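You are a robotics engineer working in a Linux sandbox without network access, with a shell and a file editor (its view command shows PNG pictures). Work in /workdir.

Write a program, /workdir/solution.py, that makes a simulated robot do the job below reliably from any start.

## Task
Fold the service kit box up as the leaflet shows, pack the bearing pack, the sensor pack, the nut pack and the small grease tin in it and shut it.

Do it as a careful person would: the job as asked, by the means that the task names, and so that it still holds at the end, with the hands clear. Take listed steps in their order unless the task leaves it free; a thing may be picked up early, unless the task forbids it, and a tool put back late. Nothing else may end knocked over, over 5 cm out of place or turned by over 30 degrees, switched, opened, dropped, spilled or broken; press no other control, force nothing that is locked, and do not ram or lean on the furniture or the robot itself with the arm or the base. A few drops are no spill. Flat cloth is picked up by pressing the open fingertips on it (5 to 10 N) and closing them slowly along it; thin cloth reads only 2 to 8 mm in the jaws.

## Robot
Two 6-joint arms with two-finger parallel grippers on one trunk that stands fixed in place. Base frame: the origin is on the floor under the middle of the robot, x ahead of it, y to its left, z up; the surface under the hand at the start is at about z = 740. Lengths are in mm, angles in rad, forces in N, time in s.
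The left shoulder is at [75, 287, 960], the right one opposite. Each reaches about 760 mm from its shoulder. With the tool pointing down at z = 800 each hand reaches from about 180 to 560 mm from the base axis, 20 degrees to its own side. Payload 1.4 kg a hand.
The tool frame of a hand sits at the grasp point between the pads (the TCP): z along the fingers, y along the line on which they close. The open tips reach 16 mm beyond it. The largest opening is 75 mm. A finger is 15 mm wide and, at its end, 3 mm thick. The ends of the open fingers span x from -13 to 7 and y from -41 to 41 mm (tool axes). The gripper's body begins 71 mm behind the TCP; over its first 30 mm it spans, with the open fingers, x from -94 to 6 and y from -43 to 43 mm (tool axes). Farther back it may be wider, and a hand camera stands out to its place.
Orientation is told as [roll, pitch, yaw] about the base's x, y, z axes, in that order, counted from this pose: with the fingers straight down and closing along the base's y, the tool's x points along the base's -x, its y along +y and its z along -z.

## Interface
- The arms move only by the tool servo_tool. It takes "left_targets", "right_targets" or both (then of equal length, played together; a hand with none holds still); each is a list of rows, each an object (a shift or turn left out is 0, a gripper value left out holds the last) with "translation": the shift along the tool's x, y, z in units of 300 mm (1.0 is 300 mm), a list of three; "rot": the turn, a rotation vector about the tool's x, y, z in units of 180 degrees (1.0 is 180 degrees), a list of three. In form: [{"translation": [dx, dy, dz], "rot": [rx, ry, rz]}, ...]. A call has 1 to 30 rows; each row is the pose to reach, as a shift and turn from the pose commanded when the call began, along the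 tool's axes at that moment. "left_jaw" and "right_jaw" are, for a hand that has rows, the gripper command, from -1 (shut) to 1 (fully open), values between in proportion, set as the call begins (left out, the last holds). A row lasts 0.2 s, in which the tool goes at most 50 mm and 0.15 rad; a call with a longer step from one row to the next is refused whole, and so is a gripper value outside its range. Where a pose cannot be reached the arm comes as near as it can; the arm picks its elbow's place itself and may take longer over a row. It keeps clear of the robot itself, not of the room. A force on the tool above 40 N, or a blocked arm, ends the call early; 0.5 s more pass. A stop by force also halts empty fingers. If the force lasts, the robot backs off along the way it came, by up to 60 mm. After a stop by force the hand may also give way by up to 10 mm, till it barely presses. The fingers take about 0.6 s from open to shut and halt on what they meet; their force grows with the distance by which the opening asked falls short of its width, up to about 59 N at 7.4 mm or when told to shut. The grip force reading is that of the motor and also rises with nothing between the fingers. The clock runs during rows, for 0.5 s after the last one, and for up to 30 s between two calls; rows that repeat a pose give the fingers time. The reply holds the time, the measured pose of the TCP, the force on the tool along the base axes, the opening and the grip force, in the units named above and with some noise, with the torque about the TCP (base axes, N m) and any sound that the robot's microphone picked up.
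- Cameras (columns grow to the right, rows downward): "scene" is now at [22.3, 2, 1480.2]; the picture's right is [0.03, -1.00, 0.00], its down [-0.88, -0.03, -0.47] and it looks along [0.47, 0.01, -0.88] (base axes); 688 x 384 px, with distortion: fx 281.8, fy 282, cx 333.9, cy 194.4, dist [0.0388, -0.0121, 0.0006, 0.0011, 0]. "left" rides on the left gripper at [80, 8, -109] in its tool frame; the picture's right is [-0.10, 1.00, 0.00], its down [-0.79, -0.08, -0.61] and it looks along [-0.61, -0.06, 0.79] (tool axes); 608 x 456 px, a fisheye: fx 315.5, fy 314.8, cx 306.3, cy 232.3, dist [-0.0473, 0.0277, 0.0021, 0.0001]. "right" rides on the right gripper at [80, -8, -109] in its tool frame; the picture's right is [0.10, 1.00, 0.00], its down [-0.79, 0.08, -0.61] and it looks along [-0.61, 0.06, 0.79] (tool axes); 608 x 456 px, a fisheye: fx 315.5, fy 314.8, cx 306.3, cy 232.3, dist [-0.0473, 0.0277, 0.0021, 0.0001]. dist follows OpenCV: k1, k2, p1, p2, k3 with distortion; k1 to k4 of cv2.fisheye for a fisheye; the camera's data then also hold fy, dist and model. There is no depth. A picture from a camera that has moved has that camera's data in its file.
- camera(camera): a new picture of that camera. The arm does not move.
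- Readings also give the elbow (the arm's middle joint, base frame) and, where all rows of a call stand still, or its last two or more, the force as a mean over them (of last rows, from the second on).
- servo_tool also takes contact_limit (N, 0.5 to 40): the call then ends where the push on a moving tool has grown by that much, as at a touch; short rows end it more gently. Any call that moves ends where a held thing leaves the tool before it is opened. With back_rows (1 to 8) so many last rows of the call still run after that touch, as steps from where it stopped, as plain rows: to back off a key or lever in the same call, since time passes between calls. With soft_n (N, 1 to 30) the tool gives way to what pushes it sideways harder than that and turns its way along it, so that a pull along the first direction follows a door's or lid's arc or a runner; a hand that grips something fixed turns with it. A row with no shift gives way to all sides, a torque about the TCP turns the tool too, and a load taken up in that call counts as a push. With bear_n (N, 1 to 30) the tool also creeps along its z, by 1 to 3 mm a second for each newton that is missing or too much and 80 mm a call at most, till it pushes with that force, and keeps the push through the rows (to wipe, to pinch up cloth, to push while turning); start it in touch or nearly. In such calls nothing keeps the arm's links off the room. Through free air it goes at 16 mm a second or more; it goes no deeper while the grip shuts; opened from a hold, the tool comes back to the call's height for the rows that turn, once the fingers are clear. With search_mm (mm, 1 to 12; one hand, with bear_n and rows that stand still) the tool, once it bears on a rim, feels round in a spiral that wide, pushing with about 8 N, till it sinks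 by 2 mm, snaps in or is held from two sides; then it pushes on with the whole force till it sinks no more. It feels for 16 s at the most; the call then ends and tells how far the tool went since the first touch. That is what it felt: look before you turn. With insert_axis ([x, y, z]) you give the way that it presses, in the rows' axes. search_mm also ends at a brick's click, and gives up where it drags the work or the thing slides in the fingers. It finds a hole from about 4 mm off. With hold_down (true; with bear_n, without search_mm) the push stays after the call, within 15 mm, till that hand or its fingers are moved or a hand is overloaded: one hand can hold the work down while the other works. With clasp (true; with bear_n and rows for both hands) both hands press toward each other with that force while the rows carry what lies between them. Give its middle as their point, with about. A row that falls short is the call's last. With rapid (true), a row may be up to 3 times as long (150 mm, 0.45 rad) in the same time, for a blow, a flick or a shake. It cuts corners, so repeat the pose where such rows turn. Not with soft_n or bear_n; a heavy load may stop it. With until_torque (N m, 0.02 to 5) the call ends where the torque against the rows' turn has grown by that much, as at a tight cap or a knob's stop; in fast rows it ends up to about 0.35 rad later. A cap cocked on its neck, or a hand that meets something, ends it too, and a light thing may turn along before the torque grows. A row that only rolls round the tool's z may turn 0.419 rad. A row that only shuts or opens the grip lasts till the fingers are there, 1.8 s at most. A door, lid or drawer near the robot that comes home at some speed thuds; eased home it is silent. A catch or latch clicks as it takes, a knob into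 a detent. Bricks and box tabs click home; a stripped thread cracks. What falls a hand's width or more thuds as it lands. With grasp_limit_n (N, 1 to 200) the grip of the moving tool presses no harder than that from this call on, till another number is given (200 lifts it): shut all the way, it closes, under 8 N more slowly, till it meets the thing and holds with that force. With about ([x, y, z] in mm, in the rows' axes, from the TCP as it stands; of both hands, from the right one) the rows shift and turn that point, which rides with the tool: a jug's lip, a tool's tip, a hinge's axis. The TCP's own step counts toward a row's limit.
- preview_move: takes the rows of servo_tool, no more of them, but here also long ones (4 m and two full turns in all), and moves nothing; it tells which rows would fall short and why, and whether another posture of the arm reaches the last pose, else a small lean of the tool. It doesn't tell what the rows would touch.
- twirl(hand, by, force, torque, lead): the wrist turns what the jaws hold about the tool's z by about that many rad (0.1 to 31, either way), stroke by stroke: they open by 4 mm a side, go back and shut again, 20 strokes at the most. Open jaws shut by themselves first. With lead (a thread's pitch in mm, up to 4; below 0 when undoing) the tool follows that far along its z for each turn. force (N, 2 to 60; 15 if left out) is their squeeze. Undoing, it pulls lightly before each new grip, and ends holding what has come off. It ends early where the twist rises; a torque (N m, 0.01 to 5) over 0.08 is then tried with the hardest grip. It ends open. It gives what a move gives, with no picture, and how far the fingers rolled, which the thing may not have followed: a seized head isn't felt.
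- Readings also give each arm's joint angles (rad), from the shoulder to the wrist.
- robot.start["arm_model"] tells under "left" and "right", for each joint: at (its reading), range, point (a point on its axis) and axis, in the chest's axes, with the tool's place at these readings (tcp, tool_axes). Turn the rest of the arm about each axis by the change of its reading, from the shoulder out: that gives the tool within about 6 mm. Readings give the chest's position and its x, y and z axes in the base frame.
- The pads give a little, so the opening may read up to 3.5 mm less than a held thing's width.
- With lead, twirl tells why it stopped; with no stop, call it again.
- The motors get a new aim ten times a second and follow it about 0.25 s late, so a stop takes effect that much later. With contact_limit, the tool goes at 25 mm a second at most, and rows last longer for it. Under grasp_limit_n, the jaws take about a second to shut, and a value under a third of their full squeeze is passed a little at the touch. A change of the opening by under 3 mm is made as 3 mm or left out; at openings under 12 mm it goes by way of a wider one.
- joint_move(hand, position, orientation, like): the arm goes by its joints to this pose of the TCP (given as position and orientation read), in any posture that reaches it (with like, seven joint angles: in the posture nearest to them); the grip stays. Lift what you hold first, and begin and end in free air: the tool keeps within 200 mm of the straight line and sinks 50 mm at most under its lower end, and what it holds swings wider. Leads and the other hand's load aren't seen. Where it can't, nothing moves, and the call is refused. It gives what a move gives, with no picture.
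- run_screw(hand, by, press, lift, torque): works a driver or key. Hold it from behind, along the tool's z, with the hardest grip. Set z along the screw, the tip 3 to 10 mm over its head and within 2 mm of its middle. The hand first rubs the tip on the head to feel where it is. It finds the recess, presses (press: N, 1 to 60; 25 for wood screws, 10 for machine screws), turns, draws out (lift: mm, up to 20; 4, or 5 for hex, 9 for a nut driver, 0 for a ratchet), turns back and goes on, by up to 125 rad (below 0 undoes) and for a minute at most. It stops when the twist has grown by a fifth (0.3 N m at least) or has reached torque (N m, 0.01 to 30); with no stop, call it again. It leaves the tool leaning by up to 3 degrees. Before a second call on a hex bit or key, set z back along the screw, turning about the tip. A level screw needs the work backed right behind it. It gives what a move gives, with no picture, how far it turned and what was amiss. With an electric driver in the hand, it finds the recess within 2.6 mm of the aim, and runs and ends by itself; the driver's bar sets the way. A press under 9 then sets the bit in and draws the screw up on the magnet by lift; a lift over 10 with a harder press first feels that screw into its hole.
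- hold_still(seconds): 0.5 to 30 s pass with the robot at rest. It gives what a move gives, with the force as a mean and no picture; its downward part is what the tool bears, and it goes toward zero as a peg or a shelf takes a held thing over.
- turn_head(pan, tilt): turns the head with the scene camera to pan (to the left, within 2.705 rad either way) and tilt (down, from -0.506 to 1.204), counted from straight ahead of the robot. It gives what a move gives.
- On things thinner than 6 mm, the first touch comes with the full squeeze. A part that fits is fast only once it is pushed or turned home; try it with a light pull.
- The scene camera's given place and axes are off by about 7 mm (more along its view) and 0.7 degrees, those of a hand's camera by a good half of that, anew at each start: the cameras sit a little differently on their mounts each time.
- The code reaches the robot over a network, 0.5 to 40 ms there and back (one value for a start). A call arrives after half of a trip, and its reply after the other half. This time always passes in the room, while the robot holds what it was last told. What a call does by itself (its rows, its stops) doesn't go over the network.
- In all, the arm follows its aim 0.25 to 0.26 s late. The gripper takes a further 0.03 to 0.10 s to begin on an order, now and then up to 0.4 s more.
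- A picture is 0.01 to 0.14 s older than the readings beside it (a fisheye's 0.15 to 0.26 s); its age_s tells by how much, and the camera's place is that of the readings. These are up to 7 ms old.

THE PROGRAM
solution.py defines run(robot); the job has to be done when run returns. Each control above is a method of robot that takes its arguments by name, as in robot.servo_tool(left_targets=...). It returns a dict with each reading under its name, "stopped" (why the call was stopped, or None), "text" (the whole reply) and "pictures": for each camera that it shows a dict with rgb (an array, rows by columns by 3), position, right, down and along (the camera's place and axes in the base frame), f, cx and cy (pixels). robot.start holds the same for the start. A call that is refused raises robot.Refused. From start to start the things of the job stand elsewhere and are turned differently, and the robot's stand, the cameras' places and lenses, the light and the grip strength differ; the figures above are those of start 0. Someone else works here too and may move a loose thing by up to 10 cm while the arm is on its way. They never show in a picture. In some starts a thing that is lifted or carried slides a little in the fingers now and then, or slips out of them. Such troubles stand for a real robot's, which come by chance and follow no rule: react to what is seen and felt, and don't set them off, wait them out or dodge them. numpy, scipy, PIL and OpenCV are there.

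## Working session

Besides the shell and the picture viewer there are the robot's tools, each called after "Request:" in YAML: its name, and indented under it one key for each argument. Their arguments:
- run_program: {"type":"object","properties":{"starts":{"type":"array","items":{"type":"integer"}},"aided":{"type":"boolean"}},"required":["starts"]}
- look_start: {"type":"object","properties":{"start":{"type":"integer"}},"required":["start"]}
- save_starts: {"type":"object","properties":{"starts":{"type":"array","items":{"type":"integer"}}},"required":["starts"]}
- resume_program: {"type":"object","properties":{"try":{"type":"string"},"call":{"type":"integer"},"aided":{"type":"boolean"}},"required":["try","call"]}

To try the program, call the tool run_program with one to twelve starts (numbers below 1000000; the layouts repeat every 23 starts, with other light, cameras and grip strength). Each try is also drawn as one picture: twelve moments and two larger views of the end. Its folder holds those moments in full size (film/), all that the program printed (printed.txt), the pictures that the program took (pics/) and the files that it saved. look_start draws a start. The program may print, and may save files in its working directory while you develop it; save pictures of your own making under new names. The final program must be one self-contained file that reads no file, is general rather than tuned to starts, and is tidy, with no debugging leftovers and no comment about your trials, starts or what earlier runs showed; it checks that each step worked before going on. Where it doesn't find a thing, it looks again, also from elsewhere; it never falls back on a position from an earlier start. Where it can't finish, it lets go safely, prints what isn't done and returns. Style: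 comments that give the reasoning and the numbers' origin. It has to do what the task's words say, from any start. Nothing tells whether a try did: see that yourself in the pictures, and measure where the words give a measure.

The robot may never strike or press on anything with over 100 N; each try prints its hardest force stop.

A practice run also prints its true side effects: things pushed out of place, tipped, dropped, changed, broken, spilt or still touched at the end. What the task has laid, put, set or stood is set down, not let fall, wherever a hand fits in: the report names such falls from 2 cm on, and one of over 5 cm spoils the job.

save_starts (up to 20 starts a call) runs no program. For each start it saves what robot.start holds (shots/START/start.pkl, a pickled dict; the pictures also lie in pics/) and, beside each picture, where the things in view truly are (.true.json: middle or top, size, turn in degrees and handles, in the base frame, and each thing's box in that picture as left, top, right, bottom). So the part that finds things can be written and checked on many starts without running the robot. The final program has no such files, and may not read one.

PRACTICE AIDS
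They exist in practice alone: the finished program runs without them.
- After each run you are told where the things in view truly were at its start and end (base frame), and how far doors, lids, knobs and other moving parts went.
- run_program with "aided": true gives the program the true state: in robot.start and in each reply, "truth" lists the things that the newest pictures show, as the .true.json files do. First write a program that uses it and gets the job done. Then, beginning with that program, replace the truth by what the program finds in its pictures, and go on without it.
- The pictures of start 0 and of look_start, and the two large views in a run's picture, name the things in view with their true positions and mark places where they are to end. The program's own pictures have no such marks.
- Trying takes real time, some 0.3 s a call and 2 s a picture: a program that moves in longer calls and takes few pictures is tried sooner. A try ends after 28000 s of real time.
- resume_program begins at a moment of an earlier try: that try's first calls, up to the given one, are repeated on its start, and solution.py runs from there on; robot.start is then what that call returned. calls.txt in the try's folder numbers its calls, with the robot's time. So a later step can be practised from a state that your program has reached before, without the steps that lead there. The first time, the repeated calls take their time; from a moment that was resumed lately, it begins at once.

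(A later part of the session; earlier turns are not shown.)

```bash
cd /workdir; ls; ls src dev; wc -l src/*.py dev/*.py; cat src/a_geom.py src/b_box.py
```

```text
dev
geo_fit.py
pics
runs
shots
solution.py
src
start0
summ.py
truth_pose.json
dev:
body.py
cal1.pkl
cal_s1.py
dry.py
exp.py
exp_cal.py
fit0.py
fit1.py
fit2.py
fit3.py
kfit.py
kin.py
lay.py
mk.sh
off.py
rig.py
stub.py
t.py
t2.py
tips.py
util.py

src:
a_geom.py
b_box.py
c_arms.py
d_space.py
f_fold.py
  272 src/a_geom.py
   98 src/b_box.py
  145 src/c_arms.py
  168 src/d_space.py
  332 src/f_fold.py
   21 dev/body.py
    1 dev/cal_s1.py
   22 dev/dry.py
   15 dev/exp.py
   39 dev/exp_cal.py
   55 dev/fit0.py
   32 dev/fit1.py
   25 dev/fit2.py
   12 dev/fit3.py
    7 dev/kfit.py
   69 dev/kin.py
   23 dev/lay.py
    4 dev/off.py
   92 dev/rig.py
   49 dev/stub.py
    7 dev/t.py
   14 dev/t2.py
   45 dev/tips.py
   32 dev/util.py
 1579 total
import re

import cv2
import numpy as np
from scipy.spatial.transform import Rotation

HANDS = ("left", "right")
OTHER = {"left": "right", "right": "left"}
TABLE = 740.0                      # height of the table top, from the task
UP = np.array([0.0, 0.0, 1.0])


class Trouble(Exception):
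    """A step cannot be done or did not work."""


# ---------------------------------------------------------------- frames
# Poses are 4 x 4 matrices; lengths are in mm, and angles in the job's steps are in degrees.

def unit(v):
    v = np.asarray(v, float)
    return v / np.linalg.norm(v)


def rotation(vector):
    return cv2.Rodrigues(np.asarray(vector, float))[0]


def rotvec(R):
    return Rotation.from_matrix(R).as_rotvec()


def rx(a):
    c, s = np.cos(a), np.sin(a)
    return np.array([[1, 0, 0], [0, c, -s], [0, s, c]])


def ry(a):
    c, s = np.cos(a), np.sin(a)
    return np.array([[c, 0, s], [0, 1, 0], [-s, 0, c]])


def rz(a):
    c, s = np.cos(a), np.sin(a)
    return np.array([[c, -s, 0], [s, c, 0], [0, 0, 1]])


def sin(degrees):
    return np.sin(np.radians(degrees))


def cos(degrees):
    return np.cos(np.radians(degrees))


def frame(p=(0, 0, 0), R=None):
    T = np.eye(4)
    T[:3, 3] = p
    if R is not None:
        T[:3, :3] = R
    return T


def inverse(T):
    return frame(-T[:3, :3].T @ T[:3, 3], T[:3, :3].T)


def apply(T, points):
    return np.asarray(points, float) @ T[:3, :3].T + T[:3, 3]


def turn(T, vectors):
    return np.asarray(vectors, float) @ T[:3, :3].T


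def separation(A, B):
    """Distance (mm) and angle (rad) between two poses."""
    trace = np.sum(A[:3, :3] * B[:3, :3])
    return np.linalg.norm(A[:3, 3] - B[:3, 3]), np.arccos(np.clip((trace - 1) / 2, -1, 1))


def blend(A, B, s, about=(0, 0, 0)):
    """The pose at the fraction s from A to B; the point `about` of the tool goes straight."""
    R = A[:3, :3] @ rotation(s * rotvec(A[:3, :3].T @ B[:3, :3]))
    return frame((1 - s) * apply(A, about) + s * apply(B, about) - R @ about, R)


def axes(z, x):
    """The rotation whose z is given and whose x is as near to the given one as can be."""
    z = unit(z)
    x = unit(np.asarray(x, float) - z * np.dot(x, z))
    return np.stack([x, np.cross(z, x), z], 1)


def raised(T, height):
    return frame((0, 0, height)) @ T


def on_table(x, y, yaw):
    return frame((x, y, TABLE), rz(yaw))


# ---------------------------------------------------------------- the arms
# Link lengths and joint ranges are those of robot.start["arm_model"], without its locked third joint.

DOWN = np.diag([-1.0, 1.0, -1.0])
SIGN = {"left": -1.0, "right": 1.0}
Q_LOW = np.array([-2.583, -1.536, 0.5, -1.536, 0.035, -2.059])       # the elbow is kept from stretching
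Q_HIGH = np.array([3.019, 2.059, 3.054, 1.536, 3.107, 2.059])
TOOL = np.array([[0.0, 0, 1], [0, 1, 0], [-1, 0, 0]])
TIP = 16.0                         # the fingertips reach this far beyond the TCP


def shoulder(hand):
    return np.array([60, -300 * SIGN[hand], 960.0])


def links(hand, q):
    s = SIGN[hand]
    T1 = frame(shoulder(hand), rz(s * q[0]))
    T2 = T1 @ frame((20, 0, 0), ry(q[1]))
    T3 = T2 @ frame((0, 0, 264), ry(q[2] - np.pi / 2))
    T4 = T3 @ frame((245, 0, 60), ry(q[3]))
    T5 = T4 @ frame((73.9, 0, 0), rz(-s * (q[4] - np.pi / 2)))
    T6 = T5 @ frame((0, 0, 0), rx(s * q[5]))
    return T1, T2, T3, T4, T5, T6, T6 @ frame((166.4, 0, -44), TOOL)


def forward(hand, q):
    return links(hand, q)[-1]


def joint_room(q):
    return min((q - Q_LOW).min(), (Q_HIGH - q).min())


def solve(hand, T):
    """Joint angles for a tool pose, and the room left to the nearest limit (below 0: out of reach)."""
    s = SIGN[hand]
    R = T[:3, :3]
    w = T[:3, 3] - 166.4 * R[:, 2] - 44 * R[:, 0] - shoulder(hand)
    pan = np.arctan2(w[1], w[0])
    M = rz(-pan) @ R @ TOOL.T
    swing = np.arcsin(np.clip(M[1, 0], -1, 1))
    pitch = np.arctan2(-M[2, 0], M[0, 0])
    roll = np.arctan2(-M[1, 2], M[1, 1])
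    r, z = np.hypot(w[0], w[1]) - 20 - 73.9 * np.cos(pitch), w[2] + 73.9 * np.sin(pitch)
    forearm, span = np.hypot(245, 60), np.hypot(r, z)
    bend = np.arccos(np.clip((span ** 2 - 264 ** 2 - forearm ** 2) / (2 * 264 * forearm), -1, 1))
    lift = np.arctan2(r, z) - np.arctan2(forearm * np.sin(bend), 264 + forearm * np.cos(bend))
    elbow = bend + np.arctan2(60, 245)
    wrist = (pitch - lift - elbow + 1.5 * np.pi) % (2 * np.pi) - np.pi
    q = np.array([s * pan, lift, elbow, wrist, np.pi / 2 - s * swing, s * roll])
    return q, joint_room(q) - max(span - 264 - forearm, 0) / 100


def joint_axes(hand, L):
    s = SIGN[hand]
    return np.array([s * L[0][:3, 2], L[1][:3, 1], L[2][:3, 1], L[3][:3, 1], -s * L[4][:3, 2], s * L[5][:3, 0]])


def joint_torques(hand, q, force, point):
    """Torques (N m) with which the joints exert this force at a point of the tool."""
    L = links(hand, q)
    arms = apply(L[6], point) - np.array([T[:3, 3] for T in L[:6]])
    return np.cross(joint_axes(hand, L), arms) @ force / 1000


def gravity_torques(hand, q):
    """Rough torques of the arm's own weight; only their pattern matters, their scale is fitted."""
    L = links(hand, q)
    A = joint_axes(hand, L)
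    torques, moment, total = np.zeros(6), np.zeros(3), 0.0
    for j, centre, mass in ((5, (70, 0, 0), 0.9), (4, (0, 0, 0), 0.0), (3, (40, 0, 0), 0.5),
                            (2, (120, 0, 50), 1.0), (1, (0, 0, 130), 1.2)):
        moment = moment + mass * apply(L[j], centre)
        total += mass
        lever = moment - total * L[j][:3, 3]
        torques[j] = 9.81e-3 * (A[j, 1] * lever[0] - A[j, 0] * lever[1])
    return torques


def nudge(x):
    """A small motion: mm, and turns as mm at a lever of 200 mm."""
    return frame(x[:3], rotation(np.asarray(x[3:6]) / 200))


def bending(hand, q, errors):
    """What the joints truly add to the motors' angles: offsets, and sag under the arm's weight."""
    return (errors[:6] + gravity_torques(hand, q) * errors[6:12]) / 100


def misplacement(hand, errors):
    S = frame(shoulder(hand))
    return S @ nudge(errors[12:18]) @ inverse(S)


def true_pose(hand, q, errors):
    """Where the tool is when the motors read q."""
    return misplacement(hand, errors) @ forward(hand, q + bending(hand, q, errors))


def motor_angles(hand, pose, errors):
    """Motor angles that truly bring the tool to this pose, and the room to their limits."""
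    bent, room = solve(hand, inverse(misplacement(hand, errors)) @ pose)
    if room < -0.1:
        return bent, room
    q = bent - bending(hand, bent - bending(hand, bent, errors), errors)
    return q, min(room + 0.1, joint_room(q))


def read_pose(reply, hand):
    return frame(reply[hand + "_position"], Rotation.from_euler("xyz", reply[hand + "_orientation"]).as_matrix() @ DOWN)


# ---------------------------------------------------------------- the arms' bulk, as balls (x, y, z, radius)

def string(a, b, radius, count):
    return [(*p, radius) for p in np.linspace(a, b, count)]


def finger_balls():
    """One finger with its pad at y = 0: a wedge, measured in the hand cameras' pictures."""
    balls = []
    for z, thick, back in ((14.5, 3, -6), (7, 4, -12), (0, 5.3, -18), (-8, 7, -23), (-16, 9, -29), (-28, 14.5, -37),
                           (-42, 20, -47), (-56, 25, -66)):
        r = thick / 2
        balls += string((6 - r, r, z), (back + r, r, z), r, 3 if z > 5 else 4)
    return np.array(balls)


FINGER = finger_balls()
WRIST = np.array(string((0, -12, 0), (0, 12, 0), 33, 2) + string((20, 0, 30), (74, 0, 58), 31, 3))
FOREARM = np.array(string((0, 0, 0), (50, 0, 55), 42, 3) + string((80, 0, 60), (235, 0, 60), 33, 7))
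UPPER_ARM = np.array(string((0, 0, 40), (0, 0, 240), 42, 6))
_hand_balls = {}


def hand_balls(hand, opening):
    """Fingers first, then the gripper's body, its motor and the camera on its stalk."""
    key = hand, round(opening)
    if key not in _hand_balls:
        finger = FINGER + (0, key[1] / 2, 0, 0)
        half, y = max(50, key[1] / 2 + 28) - 12, -8 * SIGN[hand]
        rest = [b for x in (-82, -57, -31, -5) for b in string((x, -half, -76), (x, half, -76), 12.5, 6)]
        rest += string((-44, 0, -105), (-44, 0, -180), 31, 4)
        rest += string((-10, y, -112), (65, y, -114), 10, 5) + [(88, y, -119, 24)]
        _hand_balls[key] = np.vstack([finger, finger * (1, -1, 1, 1), rest])
    return _hand_balls[key]


def place_balls(T, balls):
    return np.column_stack([apply(T, balls[:, :3]), balls[:, 3]])


def arm_balls(hand, q, opening, tool=None):
    L = links(hand, q)
    return np.vstack([place_balls(L[6] if tool is None else tool, hand_balls(hand, opening)),
                      place_balls(L[3], WRIST), place_balls(L[2], FOREARM), place_balls(L[1], UPPER_ARM)])


def ball_gap(A, B):
    a, b = A[:, :3], B[:, :3]
    squares = (a * a).sum(1)[:, None] + (b * b).sum(1) - 2 * a @ b.T
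    return (np.sqrt(np.maximum(squares, 0)) - A[:, 3, None] - B[:, 3]).min()


def trunk_gap(balls):
    """Gap to the plate that the arms stand on: it ends at x = 168, between z = 873 and 893."""
    balls = balls[:-len(UPPER_ARM)]
    d = np.column_stack([balls[:, 0] - 168, abs(balls[:, 2] - 883) - 10])
    return (np.linalg.norm(np.maximum(d, 0), axis=1) + np.minimum(d.max(1), 0) - balls[:, 3]).min()


# ---------------------------------------------------------------- the box
# The blank, measured in pictures of it. Its frame: origin under the middle of the floor, y toward the lid.
# Names end in + or - for the two halves. Each panel: parent, a point of its crease, the way it runs
# from the crease when flat, and its convex outline.

CARD = 3.0


def blank():
    def both(*half):
        return list(half) + [(-x, y) for x, y in half[::-1]]

    panels = {
        "floor": (None, (0, 0), (1, 0), both((91.5, -76.6), (91.5, 76.7))),
        "front": ("floor", (0, -76.6), (0, -1), both((92, -127.55), (92, -76.6))),
        "top": ("front", (0, -127.55), (0, -1), both((89, -134.4), (90, -127.55))),
        "inner": ("top", (0, -134.4), (0, -1), both((86.5, -182.7), (89, -134.4))),
        "back": ("floor", (0, 76.7), (0, 1), both((91, 76.7), (91, 127.4))),
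        "lid": ("back", (0, 127.4), (0, 1), both((87, 127.4), (87, 270.4))),
        "flap": ("lid", (0, 270.4), (0, 1), both((82, 270.4), (70, 313.4))),
    }
    for end, s in (("+", 1), ("-", -1)):
        def half(*points):
            return [(s * x, y) for x, y in points[::s]]

        panels["side" + end] = ("floor", (s * 91.5, 0), (s, 0),
                                half((91.5, -73.2), (142.9, -73.2), (142.9, 73.2), (91.5, 73.2)))
        panels["front ear" + end] = ("side" + end, (s * 117, -73.2), (0, -1),
                                     half((93.5, -131.8), (131.5, -131.8), (141, -112), (141, -73.2), (93.5, -73.2)))
        panels["back ear" + end] = ("side" + end, (s * 117, 73.2), (0, 1),
                                    half((93.5, 73.2), (141, 73.2), (141, 112), (131.5, 131.8), (93.5, 131.8)))
        panels["wing" + end] = ("lid", (s * 87, 199), (s, 0),
                                half((87, 134), (100.5, 139.5), (114, 153), (123, 168), (129.6, 182), (129.6, 248),
                                     (87, 264.3)))
    return panels


class Panel:
    def __init__(self, parent, point, way, outline):
        self.parent = parent
        # The crease's frame: x along the flat panel, z toward the inside of the box; folding turns x toward z.
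        self.crease = frame((*point, CARD / 2), axes(UP, (*way, 0)))
        self.outline = np.array(outline, float)
        sides = np.roll(self.outline, -1, 0) - self.outline
        self.normals = sides[:, ::-1] * (1, -1) / np.linalg.norm(sides, axis=1)[:, None]
        self.offsets = (self.normals * self.outline).sum(1)
        self.length = ((self.outline - point) @ way).max()


PANELS = {name: Panel(*data) for name, data in blank().items()}
CREASES = [name for name in PANELS if name != "floor"]
NORMALS = np.array([np.resize(panel.normals, (7, 2)).T for panel in PANELS.values()])
OFFSETS = np.array([np.resize(panel.offsets, (1, 7)) for panel in PANELS.values()])


def among(names):
    return np.array([name in names for name in PANELS])


def panel_frames(base, angles):
    """For each panel, the motion that takes its points in the flat blank to their place."""
    frames = {"floor": base}
    for name in CREASES:
        panel = PANELS[name]
        fold = frame(R=ry(-np.radians(angles[name])))
        frames[name] = frames[panel.parent] @ panel.crease @ fold @ inverse(panel.crease)
    return frames


class Shape:
    """The box in one pose and state of folding."""

    def __init__(self, base, angles):
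        self.base, self.angles = base, dict(angles)
        self.frames = panel_frames(base, angles)
        self.backward = np.array([inverse(self.frames[name]) for name in PANELS])

    def but(self, angles=(), base=None):
        return Shape(self.base if base is None else base, {**self.angles, **dict(angles)})

    def crease(self, name, along=0.0):
        panel = PANELS[name]
        return self.frames[panel.parent] @ panel.crease @ frame((0, along, 0))

    def corners(self, name):
        outline = PANELS[name].outline
        return apply(self.frames[name], np.column_stack([outline, np.full(len(outline), CARD / 2)]))

    def lies_flat(self, name):
        return self.corners(name)[:, 2].max() < TABLE + 8

    def gaps(self, balls):
        """From each panel (rows, in the order of PANELS) to each ball (columns)."""
        p = balls[:, :3] @ self.backward[:, :3, :3].transpose(0, 2, 1) + self.backward[:, None, :3, 3]
        beside = np.maximum((p[..., :2] @ NORMALS - OFFSETS).max(2), 0)
        return np.hypot(beside, p[..., 2] - CARD / 2) - balls[:, 3] - CARD / 2
```

```bash
cd /workdir; cat src/c_arms.py src/d_space.py
```

```text
# ---------------------------------------------------------------- moving the arms
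# The joints are springs with friction. To exert a force, the aim is set off by the joints' give under it,
# and to get where it is told, each joint is aimed beyond its goal by the play that friction leaves.

STIFFNESS = np.array([80, 80, 80, 10, 10, 10.0])               # N m / rad, from lag against force readings
PLAY = np.array([0.004, 0.009, 0.008, 0.006, 0.004, 0.006])     # rad, from lag in free air
AIM_LOW, AIM_HIGH = Q_LOW - (0, 0, 0.1, 0, 0, 0) + 0.005, Q_HIGH - 0.005
ROW_TIME = 0.2


class Key:
    """A pose of a hand, with the force that it is to exert at a point of the tool."""

    def __init__(self, pose, force=(0, 0, 0), point=(0, 0, TIP)):
        self.pose, self.force, self.point = pose, np.asarray(force, float), np.asarray(point, float)

    def pushing(self, force):
        return Key(self.pose, force, self.point)

    def shifted(self, shift):
        return Key(frame(shift) @ self.pose, (0, 0, 0), self.point)


def key_at(base, place, R, point=(0, 0, TIP), force=(0, 0, 0)):
    """The key that has a point of the tool at a place; place, R and force are in the frame `base`."""
    return Key(base @ frame(np.asarray(place, float) - R @ point, R), turn(base, force), point)


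def short_rows(paths):
    """The poses that follow the first one of each path, with more between them where needed: a row may be 50 mm and 0.15 rad long."""
    rows = {hand: [] for hand in paths}
    for legs in zip(*(zip(poses, poses[1:]) for poses in paths.values())):
        count = int((np.array([separation(a, b) for a, b in legs]) / (48, 0.145)).max()) + 1
        for hand, (a, b) in zip(paths, legs):
            rows[hand] += [blend(a, b, (i + 1) / count) for i in range(count)]
    return rows


class Arms:
    def __init__(self, robot, errors):
        self.robot, self.errors, self.reply = robot, errors, robot.start
        self.carrying, self.clicks = False, 0
        self.command, self.goal, self.play, self.key = {}, {}, {}, {}
        self.jaw = {hand: self.opening(hand) for hand in HANDS}
        for hand in HANDS:
            self.restart(hand)

    def restart(self, hand):
        """Go on from where the hand stands, as the robot does after a call that ended early."""
        self.command[hand] = read_pose(self.reply, hand)
        self.goal[hand], self.play[hand] = self.joints(hand), np.zeros(6)
        self.key[hand] = Key(self.pose(hand))

    def joints(self, hand):
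        return solve(hand, read_pose(self.reply, hand))[0]

    def pose(self, hand):
        return true_pose(hand, self.joints(hand), self.errors(hand))

    def opening(self, hand):
        return self.reply[hand + "_opening"]

    def joints_for(self, hand, pose):
        return motor_angles(hand, pose, self.errors(hand))

    def move(self, speed=80, spin=40, jaws=None, grip=None, rest=1, **paths):
        """Lead hands through lists of keys, in step, at so many mm and degrees a second."""
        paths = {hand: [self.key[hand]] + (keys if isinstance(keys, list) else [keys]) for hand, keys in paths.items()}
        rows = {hand: [] for hand in paths}
        for i in range(max(len(keys) for keys in paths.values()) - 1):
            legs = {hand: (keys[min(i, len(keys) - 1)], keys[min(i + 1, len(keys) - 1)]) for hand, keys in paths.items()}
            count = 1
            for a, b in legs.values():
                way = np.linalg.norm(apply(a.pose, b.point) - apply(b.pose, b.point))
                angle = np.degrees(separation(a.pose, b.pose)[1])
                # Forces change by 4 N a row at most, so that nothing is struck.
                count = max(count, way / (speed * ROW_TIME), angle / (spin * ROW_TIME), np.linalg.norm(a.force - b.force) / 4)
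            for hand, (a, b) in legs.items():
                for s in np.linspace(0, 1, int(np.ceil(count)) + 1)[1:]:
                    q, room = self.joints_for(hand, blend(a.pose, b.pose, s, b.point))
                    if room < 0:
                        raise Trouble(f"a pose is out of the {hand} arm's reach")
                    torques = (1 - s) * joint_torques(hand, q, a.force, a.point) + s * joint_torques(hand, q, b.force, b.point)
                    rows[hand].append((q, torques / STIFFNESS))
        for hand, keys in paths.items():
            self.key[hand] = keys[-1]
        return self.play_rows(rows, jaws, grip, rest)

    def move_joints(self, hand, path, jaws=None):
        """Go through free air along a line of joint angles."""
        rows = []
        for a, b in zip([self.goal[hand]] + path[:-1], path):
            count = int(max(abs(b - a).max() / 0.1, separation(forward(hand, a), forward(hand, b))[0] / 32)) + 1
            rows += [(a + (b - a) * s, np.zeros(6)) for s in np.linspace(0, 1, count + 1)[1:]]
        self.key[hand] = Key(true_pose(hand, path[-1], self.errors(hand)))
        return self.play_rows({hand: rows}, jaws, None, 1)

    def play_rows(self, rows, jaws, grip, rest):
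        """Send rows of (joint angles, give); True if they ran to their end."""
        aims = {hand: [self.command[hand]] for hand in rows}
        for hand, steps in rows.items():
            for q, give in steps + steps[-1:] * rest:
                self.play[hand] = np.clip(self.play[hand] + 3 * (q - self.goal[hand]), -PLAY, PLAY)
                self.goal[hand] = q
                aims[hand].append(forward(hand, np.clip(q + self.play[hand] + give, AIM_LOW, AIM_HIGH)))
        extras = {} if grip is None else {"grasp_limit_n": grip}
        for hand, opening in (jaws or {}).items():
            extras[hand + "_jaw"], self.jaw[hand] = min(opening / 37.5 - 1, 1.0), opening
        aims = short_rows(aims)
        while any(aims.values()):
            for hand, poses in aims.items():
                steps = [inverse(self.command[hand]) @ T for T in poses[:30]]
                extras[hand + "_targets"] = [{"translation": (T[:3, 3] / 300).tolist(), "rot": (rotvec(T[:3, :3]) / np.pi).tolist()}
                                             for T in steps]
                self.command[hand] = poses[:30][-1]
            self.take(self.robot.servo_tool(**extras))
            extras, stop = {}, self.reply["stopped"] or ""
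            if "left the tool" in stop and not self.carrying:
                # Card slides in the fingers by design. The stop has let both arms go slack: take up their forces and go on.
                row = re.search(r"row (\d+)", stop)
                row = max(int(row.group(1)) - 1, 0) if row else len(steps) - 1
                count = len(aims[hand])
                for hand in HANDS:
                    poses = aims.get(hand, [self.command[hand]] * count)[row:]
                    self.command[hand] = read_pose(self.reply, hand)
                    aims[hand] = [blend(self.command[hand], poses[0], s) for s in (0, 0.25, 0.5, 0.75)] + poses
                aims = short_rows(aims)
            elif stop or any("reach" in name for name in self.reply):
                print("STOP", stop, [self.reply[k] for k in self.reply if "reach" in k])  # DEV
                for hand in HANDS if stop else rows:
                    self.restart(hand)
                return False
            else:
                aims = {hand: poses[30:] for hand, poses in aims.items()}
        return True

    def take(self, reply):
        self.reply = reply
        self.clicks += str(reply.get("heard")).count("click")
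        if reply.get("heard"): print("heard", reply["heard"])  # DEV

    def wait(self, seconds):
        self.take(self.robot.hold_still(seconds=seconds))


# ---------------------------------------------------------------- keeping clear

class Step:
    """A key of a hand, with its opening, the box as it then is, and the panels that its fingers may touch.

    The hand gets there at `speed` (mm/s) and `spin` (degrees/s), and stays for `hold` seconds. With `grip` (N) the
    fingers shut on the way; `opening` then is the width that they are expected to stop at.
    """

    def __init__(self, key, opening, box, touching=(), speed=60, spin=35, grip=None, hold=0):
        self.key, self.opening, self.box, self.touching = key, opening, box, list(touching)
        self.speed, self.spin, self.grip, self.hold = speed, spin, grip, hold


def self_clearance(balls, other):
    least = trunk_gap(balls) - 30
    return least if other is None else min(least, ball_gap(balls, other) - 22)


class Space:
    def __init__(self, arms, eyes):
        self.arms, self.eyes = arms, eyes
        self.grip = dict.fromkeys(HANDS)
        self.chance = np.random.default_rng(0)

    def body(self, hand):
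        return arm_balls(hand, self.arms.goal[hand], self.arms.opening(hand))

    def clearance(self, hand, q, pose, opening, box, touching=(), other=None):
        """The least gap between an arm and all else, beyond the margin that each thing needs."""
        balls = arm_balls(hand, q, opening)
        least = self_clearance(balls, other)
        tool = hand_balls(hand, opening)
        balls[:len(tool)] = place_balls(pose, tool)
        fingers = 2 * len(FINGER)
        gaps = np.vstack([box.gaps(balls), balls[:, 2] - balls[:, 3] - TABLE, self.eyes.other_gaps(balls)])
        gaps[np.append(among(touching), ["table" in touching, False]), :len(tool) if "body" in touching else fingers] = np.inf
        return min(least, gaps[:, :fingers].min() - 2, gaps[:, fingers:].min() - 8)

    def postures(self, hand, key):
        """The motor angles for a key, those that are aimed at to get its force, and the room to the limits."""
        q, room = self.arms.joints_for(hand, key.pose)
        if room < 0 or not key.force.any():
            return q, q, room
        aim = q + joint_torques(hand, q, key.force, key.point) / STIFFNESS
        return q, aim, min(room, joint_room(aim) + 0.04, 0.5 - abs(aim - q).max())

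    def ease(self, hand, steps, other=None, at_least=0):
        """How comfortably a hand can do these steps: 0 just about, 45 at best; None if worse than at_least."""
        joints, reach, clear = [], 25, 20
        for step in steps:
            q, aim, room = self.postures(hand, step.key)
            reach = min(reach, 100 * room - 4)
            if reach < 0 or reach + clear < at_least or (joints and abs(q - joints[-1][0]).max() > 2):
                return None
            joints.append((q, aim))
        for (q, aim), step in zip(joints, steps):
            clear = min(clear, self.clearance(hand, q, step.key.pose, step.opening, step.box, step.touching, other))
            if aim is not q:
                # The robot judges its own body's safety by the aim.
                clear = min(clear, self_clearance(arm_balls(hand, aim, step.opening), other))
            if clear < 0 or reach + clear < at_least:
                return None
        return reach + clear

    def choose(self, hand, options, plan, other=None):
        """Of the options (cost, arguments of plan), the best one's steps, arguments and merit; None if none is possible."""
        best, merit = None, -np.inf
        for cost, arguments in sorted(options, key=lambda option: option[0]):
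            if 45 - cost <= merit:
                break
            steps = plan(*arguments)
            ease = self.ease(hand, steps, other, merit + cost)
            if ease is not None:
                merit = ease - cost
                best = steps, arguments, merit
        return best

    def swept(self, hand, steps):
        return np.vstack([arm_balls(hand, q, step.opening) for step in steps
                          for q in self.postures(hand, step.key)[:1 + step.key.force.any()]])

    def route(self, hand, goal, opening):
        """Joint angles that lead clear of everything to the goal: straight, or by two trees that grow together."""
        start, other, errors = self.arms.goal[hand], self.body(OTHER[hand]), self.eyes.errors(hand)

        def gap(q):
            return self.clearance(hand, q, true_pose(hand, q, errors), opening, self.eyes.box, (), other)

        ends = [(q, gap(q)) for q in (start, goal)]

        def free(a, b):
            for s in self.chance.permutation(np.linspace(0, 1, int(abs(b - a).max() / 0.04) + 2)):
                q = a + (b - a) * s
                # The margin is 15 mm, but only grows slowly from what the two ends have.
                if gap(q) < min(15, *(clear - 2 + 15 * abs(q - end).max() for end, clear in ends)):
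                    return False
            return True

        trees = [[start]], [[goal]]
        for attempt in range(400):
            first, second = trees[attempt % 2], trees[1 - attempt % 2]
            if attempt:
                lift = self.chance.uniform(0, 0.5) * np.array([0, -1, 0, 1, 0, 0])
                q = first[0][0] + (second[0][0] - first[0][0]) * self.chance.uniform(0, 0.6) + lift
                q = np.clip(q + self.chance.normal(0, 0.05 + attempt / 400, 6), Q_LOW + 0.05, Q_HIGH - 0.05)
                branch = min(first, key=lambda path: np.linalg.norm(path[-1] - q))
                if not free(branch[-1], q):
                    continue
                first.append(branch + [q])
            for branch in sorted(second, key=lambda path: np.linalg.norm(path[-1] - first[-1][-1]))[:2]:
                if free(first[-1][-1], branch[-1]):
                    path = (first[-1] + branch[::-1])[::-1 if attempt % 2 else 1]
                    short = [0]
                    while short[-1] < len(path) - 1:
                        short.append(next(i for i in range(len(path) - 1, 0, -1)
                                          if i == short[-1] + 1 or free(path[short[-1]], path[i])))
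                    return [path[i] for i in short[1:]]
        raise Trouble(f"the {hand} arm finds no free way")

    def travel(self, hand, pose, opening):
        """Take a hand through free air to a pose."""
        for _ in range(3):
            goal, room = self.arms.joints_for(hand, pose)
            if room < 0:
                raise Trouble(f"a pose is out of the {hand} arm's reach")
            path = self.route(hand, goal, max(opening, self.arms.opening(hand)))
            if self.arms.move_joints(hand, path, {hand: opening} if opening != self.arms.jaw[hand] else None):
                return
        raise Trouble(f"the {hand} arm is stopped on its way")

    def perform(self, hand, steps):
        """Do steps, as many as may be in one move; True if none was stopped."""
        keys = []
        for step, following in zip(steps, steps[1:] + [None]):
            keys.append(step.key)
            jaw = 0 if step.grip else step.opening
            changes = jaw != self.arms.jaw[hand] or (step.grip or self.grip[hand]) != self.grip[hand]
            if not changes and not step.hold and following and (following.speed, following.spin, following.grip) == (step.speed, step.spin, step.grip) \
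                    and (step.grip or following.opening == step.opening):
                continue
            self.grip[hand] = step.grip or self.grip[hand]
            if not self.arms.move(step.speed, step.spin, {hand: jaw} if changes else None, step.grip if changes else None,
                                  (7 if step.grip else 3) if changes else 1, **{hand: keys}):
                return False
            keys = []
            if step.hold:
                self.arms.wait(step.hold)
                self.eyes.note("held", hand)  # DEV
        return True

    def park(self, hand):
        """Out to its own side, where it hides nothing from the head's camera and leaves the other arm room."""
        self.travel(hand, frame((300, -470 * SIGN[hand], 1000), axes(-UP, (-1, 0.6 * SIGN[hand], 0))), self.arms.jaw[hand])


def leanings(base, towards, tilt):
    """Tool orientations with their cost; free of cost is leaning the fingers by `tilt` degrees along `towards`."""
    wanted = unit(towards) * sin(tilt) - UP * cos(tilt)
    options = []
    for lean, count in ((0, 1), (15, 6), (30, 12), (45, 12)):
        for around in np.arange(count) * 360 / count:
            z = np.array([sin(lean) * cos(around), sin(lean) * sin(around), -cos(lean)])
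            cost = np.degrees(np.arccos(np.clip(z @ wanted, -1, 1))) / 3
            options += [(cost, base[:3, :3] @ axes(z, (cos(roll), sin(roll), 0))) for roll in range(0, 360, 45)]
    return options
```

```bash
cd /workdir; cat src/f_fold.py
```

```text
# ---------------------------------------------------------------- folding

TORQUE = 1.25                      # N mm that a mm of crease resists with while it is being folded
SET = 0.58                         # the share of a fold that stays once it has been held for some seconds

# Where a hand may hold the blank down: panel, cost (the nearer to the floor the better), place in the flat blank.
HOLDING_SPOTS = [(name, cost, (x, y)) for name, cost, y in (("floor", 0, -35), ("floor", 0, 35), ("front", 2, -102), ("back", 2, 102),
                                                            ("inner", 6, -158), ("lid", 6, 170)) for x in (0, -50, 50)]


def crease_length(name):
    panel = PANELS[name]
    p = apply(inverse(panel.crease), np.column_stack([panel.outline, np.zeros(len(panel.outline))]))
    return np.ptp(p[p[:, 0] < 0.5, 1])


def across(elevation, sign, lean=0):
    """In a crease's frame: fingers that point at the crease from this elevation and close across it."""
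    return axes((-cos(elevation), 0, -sin(elevation)), (0, sign, 0)) @ ry(np.radians(lean))


def with_children(name):
    return [name] + [other for child in CREASES if PANELS[child].parent == name for other in with_children(child)]


def against(key, way, box, names, opening=0):
    """Shift a key along `way` to where its fingers just touch these panels, coming from that way."""
    balls = place_balls(key.pose, hand_balls("left", opening)[:2 * len(FINGER)])
    shift = 60.0
    for _ in range(12):
        gap = box.gaps(balls + np.append(way * shift, 0))[among(names)].min()
        shift -= gap
        if gap < 0.3 or shift < -10:
            break
    return key.shifted(way * shift)


def flank_slope(R, outward):
    """By how many degrees the flank of the shut fingers that faces against `outward` looks upward."""
    near, far = (turn(frame(R=R), [(x, y, z) for x in (6, back) for y in (-thick, thick)]) for z, thick, back in ((16, 3, -6), (0, 5.3, -18)))
    run = (far @ outward).min() - (near @ outward).min()
    return np.degrees(np.arctan2(run, 16 * -R[2, 2]))


def polar(radius, angle):
    """A vector in a crease's frame."""
    return np.array([radius * cos(angle), 0, radius * sin(angle)])


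def stages(start, end, step):
    return np.linspace(start, end, int(abs(end - start) / step) + 2)


def drawn_out(step, way, box=None):
    """The step that has the fingers drawn back along their length."""
    return Step(step.key.shifted(-way * step.key.pose[:3, 2]), step.opening, box or step.box)


class Folder:
    def __init__(self, arms, eyes, space):
        self.arms, self.eyes, self.space = arms, eyes, space

    def go(self, hand, steps):
        self.space.travel(hand, steps[0].key.pose, steps[0].opening)
        return self.space.perform(hand, steps[1:])

    def back_off(self, hand, way=55):
        """Draw the fingers out along their length."""
        key = self.arms.key[hand]
        self.arms.move(**{hand: [key.pushing((0, 0, 0)), key.shifted(-way * key.pose[:3, 2])]})

    def pinch_plan(self, name, length, along, sign, lean, top):
        box = self.eyes.box
        C, start = box.crease(name, along), box.angles[name]
        corner = -6 * np.sign(lean)
        lead = max(start, 0) + 4.5           # by this the panel is ahead of the line between the fingertips
        span = length * cos(lead)
        weight = 26 if start < 8 else 20
        touching = ["table", PANELS[name].parent] + with_children(name)

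        def step(z, tilt, opening, press=0, inward=0.0, **manner):
            inward *= np.clip((35 - tilt) / 20, 0, 1) * (1 if start < 8 else 0.6)
            key = key_at(C, (-5, 0, z), across(90 + tilt, sign, lean), (corner, -sign * opening / 2, TIP), (-inward * press, 0, -press))
            return Step(key, opening, box.but({name: tilt + lead}), touching, **manner)

        wide = span + 14
        steps = [step(40, -4.5, wide), step(7, -4.5, wide), step(0, -4.5, wide, 1, speed=12), step(0, -4.5, wide, weight, speed=12),
                 step(0, -4.5, wide, weight, 0.31, speed=12), step(0, -4.5, span + 2, weight, 0.31, grip=11)]
        steps += [step(0, tilt, span + 1, weight, 0.31, grip=11, spin=5) for tilt in np.linspace(-4.5, top, 4)[1:]]
        steps[-1].hold = 8
        steps += [Step(steps[-1].key.pushing((0, 0, -press)), 75, steps[-1].box, touching) for press in (10, 0)]
        return steps + [drawn_out(steps[-1], 50, box)]

    def pinch_up(self, name, length, top=38):
        """Lift a panel that lies flat: one fingertip presses beside its crease, the other pinches its edge."""
        reach = crease_length(name) / 2 - 30
        options = [(abs(along) / 30 + abs(lean) + (top - angle) * 1.5, (name, length, along, sign, lean, angle))
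                   for along in (0, -reach, reach) for sign in (1, -1) for lean in (0, -15, 15, -30, 30)
                   for angle in np.arange(top, 19, -5)]
        choices = {hand: self.space.choose(hand, options, self.pinch_plan) for hand in HANDS}
        hand = max(HANDS, key=lambda hand: choices[hand][2] if choices[hand] else -np.inf)
        if choices[hand] is None:
            raise Trouble(f"the {name} cannot be reached")
        print("pinch", hand, [str(a) for a in choices[hand][1]])  # DEV
        self.make_room(hand, choices[hand][0])
        self.go(hand, choices[hand][0])

    def make_room(self, hand, steps):
        if ball_gap(self.space.swept(hand, steps[::2] + steps[-1:]), self.space.body(OTHER[hand])) < 40:
            self.space.park(OTHER[hand])

    def lift(self, name, length, least=13):
        for _ in range(5):
            if sum(self.eyes.box.angles[other] for other in ([name] if name != "top" else [name, "inner"])) >= least:
                return
            self.pinch_up(name, length)
            self.eyes.look()
        raise Trouble(f"the {name} does not come up")

    def hold_plan(self, spot, R, boxes):
        """Shut fingertips pressing on a panel that lies on the table."""
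        key = key_at(self.eyes.box.base, (*spot, CARD + 1), self.eyes.box.base[:3, :3].T @ R, force=(0, 0, -20))
        flat = [name for name in PANELS if boxes[0].lies_flat(name)]
        return [Step(key.shifted(-65 * R[:, 2]), 0, boxes[0])] + [Step(key, 0, box, flat + ["table"]) for box in boxes]

    def with_holder(self, options, plan, until=None):
        """Choose a hand and its steps, and how the other one holds a panel down meanwhile; start holding."""
        options = {hand: list(options) for hand in HANDS}
        choices = {hand: self.space.choose(hand, options[hand], plan) for hand in HANDS}
        for _ in range(8):
            hand = max(HANDS, key=lambda hand: choices[hand][2] if choices[hand] else -np.inf)
            if choices[hand] is None:
                break
            other, (steps, arguments, _) = OTHER[hand], choices[hand]
            held = steps[:until]
            boxes = [step.box for step in held[::max(len(held) // 3, 1)] + held[-1:]]
            holds = [(cost + extra, (spot, R, boxes)) for name, extra, spot in HOLDING_SPOTS
                     if all(box.lies_flat(name) for box in boxes)
                     for cost, R in leanings(np.eye(4), (0.5, SIGN[other], 0), 30)]
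            holding = self.space.choose(other, holds, self.hold_plan, self.space.swept(hand, held[::2] + held[-1:]))
            if holding is not None:
                print("holder", other, holding[1][0], holding[1][1][:, 2].round(2), f"{holding[2]:.0f} worker", [a if np.isscalar(a) else a[:, 2].round(1).tolist() for a in arguments], f"{choices[hand][2]:.0f}")  # DEV
                self.make_room(other, holding[0][:2])
                self.space.travel(other, holding[0][0].key.pose, 0)
                key = holding[0][1].key
                self.arms.move(60, **{other: [key.shifted(6 * UP), key.shifted(2 * UP), key.shifted(-2 * UP), key]})
                return hand, steps
            options[hand] = [option for option in options[hand] if option[1] is not arguments]
            choices[hand] = self.space.choose(hand, options[hand], plan)
        raise Trouble("the two hands find no room to work together")

    def two_handed(self, options, plan):
        hand, steps = self.with_holder(options, plan)
        self.go(hand, steps)
        self.back_off(OTHER[hand])

    def push(self, box, name, along, R, effort=1.0):
        """Shut fingers that push a panel round a level crease: by its edge while it is low, later on its face."""
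        C, family = box.crease(name, along), [name] if name.startswith("side") else with_children(name)
        corners = apply(inverse(C), np.vstack([box.corners(other) for other in family])) * (1, 0, 1)
        edge = turn(C, corners[np.linalg.norm(corners, axis=1).argmax()])
        span, out = np.linalg.norm(edge), unit(edge)
        normal, level = np.cross(C[:3, 1], out), np.cross(C[:3, 1], UP)
        rise = np.degrees(np.arctan2(out[2], out @ level)) % 360
        face = np.clip((rise - 60) / 30, 0, 1)
        radius = span - face * min(0.28 * span, 32)
        tip = C[:3, 3] + radius * out + (1 - face) * 17 * R[:, 2]
        tip[2] = max(tip[2], TABLE + 4)
        key = against(key_at(np.eye(4), tip, R), level if rise < 90 else normal, box, family)
        # Friction lifts the edge only while the fingers also push toward the crease.
        slant = np.clip(rise + flank_slope(R, level) + 15, 28, 90)
        force = -TORQUE * crease_length(name) / radius * (effort * normal + (1 - face) * cos(slant) / sin(slant) * out)
        return Step(key.pushing(force), 0, box, with_children(name) + ["table"], speed=25 if span < 120 else 45)

    def push_plan(self, name, top, along, R):
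        box = self.eyes.box
        start = box.angles[name]
        steps = [self.push(box.but({name: angle}), name, along, R, float(angle > start)) for angle in stages(start, top, 15)]
        beside = Step(steps[0].key.shifted(8 * box.crease(name)[:3, 0]), 0, box, ["table"])
        touch = Step(steps[0].key.pushing((0, 0, 0)), 0, box, steps[0].touching, speed=25)
        return [drawn_out(beside, 50), beside, touch] + steps

    def sweep_plan(self, name, top, along, R):
        steps = self.push_plan(name, top, along, R)
        steps[-1].hold = 10
        # The way back ends where the panel no longer follows.
        steps += [Step(step.key.pushing((0, 0, 0)), 0, step.box, step.touching) for step in steps[-2:2:-1]
                  if step.box.angles[name] > SET * top - 15]
        return steps + [drawn_out(steps[-1], 55)]

    def push_options(self, name, top):
        reach = crease_length(name) / 2 - 25
        outward = self.eyes.box.crease(name)[:3, 0]
        return [(cost + abs(along) / 30 + max(-flank_slope(R, outward), 0), (name, top, along, R))
                for along in (0, -reach, reach) for cost, R in leanings(np.eye(4), -outward, 15)]

    def sweep(self, name, top):
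        self.two_handed(self.push_options(name, top), self.sweep_plan)

    def twist_plan(self, name, top, radius, depth, sign, lean, carrier, upright):
        """Fingers that reach down along a steep crease, hold the panel by its faces and turn it."""
        box = self.eyes.box
        start, held = box.angles[name], box.but({carrier: upright})
        down = -np.sign(box.crease(name)[2, 1])

        def step(shape, angle, opening, **manner):
            fold = frame(R=ry(-np.radians(angle)))
            R = (held.crease(name) @ fold)[:3, :3] @ axes((0, down, 0), (sign, 0, 0)) @ ry(np.radians(lean))
            key = key_at(np.eye(4), apply(shape.crease(name) @ fold, (radius, down * depth, 0)), R)
            return Step(key, opening, shape.but({name: angle}), [name, "flap"], **manner)

        wide = 30 + abs(upright - box.angles[carrier]) / 2
        steps = [step(box, start, wide), step(held, start, wide)] + [step(held, angle, 3, grip=40) for angle in stages(start, top, 25)]
        steps[-1].hold = 12
        rest = min(SET * top, 90)
        steps += [step(held, rest, 3, grip=40), step(box, rest, 3, grip=40), step(box, rest, 24)]
        return [drawn_out(steps[0], 45)] + steps + [drawn_out(steps[-1], 45)]

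    def twist(self, name, top, depth, carrier, uprights):
        length = PANELS[name].length
        options = [(abs(lean) / 2 + 2 * less + i, (name, top - less, length - 9 - (7 if sign < 0 else 0), depth, sign, lean, carrier, upright))
                   for sign in (1, -1) for lean in (0, -12, 12, -24, 24) for less in (0, 8, 16) for i, upright in enumerate(uprights)]
        self.two_handed(options, self.twist_plan)

    def roll_plan(self, along, sign):
        """Open fingers astride the front wall: the leading one rolls the inner wall over, the other backs the front."""
        box = self.eyes.box
        start, top, inner = (box.angles[name] for name in ("front", "top", "inner"))
        C, family = box.crease("front", sign * along), with_children("front")
        touching, wide = family + ["front ear+", "front ear-"], 52

        def on_wall(front, top, over):
            """The spot on the inner wall that the leading fingertip keeps to."""
            return (polar(PANELS["front"].length, front) + polar(PANELS["top"].length, front + top) + polar(34, front + over) +
                    polar(CARD / 2, front + over - 90))

        def step(front, top, over, force, tilt=36, opening=wide):
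            key = key_at(C, on_wall(front, top, over), across(90 - tilt, sign), (0, -sign * opening / 2, TIP), force)
            return Step(key, opening, box.but({"front": front, "top": top, "inner": over - top}), touching, speed=25)

        steps = []
        for angle in np.linspace(start, 90, 3):
            steps.append(step(angle, top, top + inner, polar(2.2 * (angle - start) / (90 - start + 1), angle + 90)))
            steps[-1].key = against(steps[-1].key, C[:3, 0], steps[-1].box, family, wide).pushing(steps[-1].key.force)
        steps = [Step(steps[0].key.shifted(turn(C, shift)), wide, box) for shift in ((30, 0, 40), (10, 0, 0))] + steps
        steps += [step(90, 12, over, polar(3.5, 180 + over)) for over in np.linspace(top + inner, 90, 4)[1:]]
        backing = np.array([CARD / 2, 0, 22])
        for top, over, press, squeeze in ((12, 100, 12, 0), (15, 120, 16, 4), (25, 140, 14, 7), (45, 160, 12, 8), (60, 180, 12, 9)):
            line = on_wall(90, top, over) - backing
            tilt = np.clip(np.degrees(np.arctan2(line[2], -line[0])) - (over - 100) / 10, -5, 36)
            steps.append(step(90, top, over, (0, 0, -press), tilt, np.linalg.norm(line)))
            steps[-1].opening -= squeeze
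        done = steps[-1].box.but({"top": 90, "inner": 90, "side+": 90, "side-": 90})

        def seat(lean, height, press, opening=10, grip=8):
            key = key_at(C, (-3.4, 0, height), across(90, sign, lean), (-6, 0, TIP))
            return Step(Key(key.pose, (0, 0, -press), (-85, 0, -71)), opening, done, touching + ["body", "side+", "side-"], speed=20, grip=grip)

        steps += [seat(0, 19, 0), seat(12, 9, 5), seat(24, 9, 10), seat(26, 9, 20), seat(20, 9, 0), seat(20, 9, 0, 26, None)]
        return steps + [drawn_out(steps[-1], 65)]

    def roll(self):
        options = [(abs(along - 40) / 2, (along, sign)) for along in (40, 30, 50) for sign in (1, -1)]
        hand, steps = self.with_holder(options, self.roll_plan)
        clicks = self.arms.clicks
        self.space.travel(hand, steps[0].key.pose, steps[0].opening)
        self.arms.move(grip=200, **{hand: steps[1].key})
        if self.space.perform(hand, steps[2:-3]):
            for press in (25, 29, 33, 37, 41):
                if self.arms.clicks >= clicks + 2 or not self.arms.move(rest=4, **{hand: steps[-4].key.pushing((0, 0, -press))}):
                    break
                self.eyes.note(f"seat {press}", hand)  # DEV
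        self.space.perform(hand, steps[-3:])
        self.back_off(OTHER[hand])

    def flap_plan(self, top, low, along, sign, lean):
        """Fingers that hold the flap by its faces and turn it; the lid leans back as far as the wrist needs."""
        box = self.eyes.box
        back, start = box.angles["back"], box.angles["flap"]

        def step(share, angle, opening, **manner):
            shape = box.but({"back": back + share * min(low - back, 0), "flap": angle})
            key = key_at(shape.crease("flap", along) @ frame(R=ry(-np.radians(angle))), (14, 0, 0), across(0, sign, lean))
            return Step(key, opening, shape, ["flap", "lid"], **manner)

        steps = [step(0, start, 30)] + [step(share, start + share * (top - start), 3, grip=45) for share in np.linspace(0, 1, 6)]
        steps[-1].hold = 12
        steps += [step(0.6, SET * top, 3, grip=45), step(0.6, SET * top, 26)]
        return [drawn_out(steps[0], 50)] + steps + [drawn_out(steps[-1], 50)]

    def fold_flap(self):
        options = [((143 - top) * 2 + (50 - low) / 4 + abs(lean) / 3 + abs(along - 30) / 10, (top, low, along * sign, sign, lean))
                   for top in (143, 138, 130) for low in (45, 30, 15, 2) for along in (30, 0, 50) for sign in (1, -1) for lean in (0, -15, 15, -30)]
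        self.two_handed(options, self.flap_plan)

    def lid_plan(self, name, top, along, R):
        steps = self.push_plan(name, top, along, R)
        box = steps[-1].box
        steps += [self.push(box.but({"lid": angle}), "lid", -along * 0 + along, R) for angle in np.linspace(box.angles["lid"], 42, 3)[1:]]
        steps += [self.push(box.but({"lid": angle, "flap": 100, "wing+": 90, "wing-": 90}), "lid", along, R) for angle in (55, 67, 78, 90)]
        return steps + [drawn_out(steps[-1], 50)]

    def tuck_plan(self, along, R, boxes):
        """Shut fingers that push the flap in behind the front wall, 18 mm above it."""
        base = self.eyes.box.base
        keys = [key_at(np.eye(4), apply(base, (along, y, 72)), R) for y in (-125, -90, -66)]
        return [Step(key, 0, boxes[0], ["flap"], speed=30) for key in keys] + [Step(keys[-1], 0, boxes[1], ["flap", "lid"])]

    def shut(self):
        hand, steps = self.with_holder(self.push_options("back", 90), self.lid_plan, -5)
        other = OTHER[hand]
        self.go(hand, steps[:-5])
        self.eyes.note("half", hand)  # DEV
        self.back_off(other, 110)
        self.space.perform(hand, steps[-5:-3])
        self.eyes.note("low", hand)  # DEV
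        self.eyes.box = steps[-4].box.but({"flap": 75})
        options = [(cost + abs(along) / 10, (along, R, [step.box for step in steps[-4:-2]])) for along in (0, -30, 30)
                   for cost, R in leanings(self.eyes.box.base, (0, 1, 0), 45) if cost < 6]
        tuck = self.space.choose(other, options, self.tuck_plan, self.space.swept(hand, steps[-4:-1]))[0]
        self.go(other, tuck[:3])
        self.eyes.note("tucked", other)  # DEV
        self.space.perform(hand, steps[-3:-2])
        self.eyes.note("in", hand)  # DEV
        self.space.perform(other, tuck[1::-1])
        for press in (3, 8, 14, 20):
            self.arms.move(30, rest=4, **{hand: steps[-2].key.pushing((0, 0, -press))})
            self.eyes.note(f"press {press}", hand)  # DEV
        self.arms.wait(15)
        self.back_off(hand)
```

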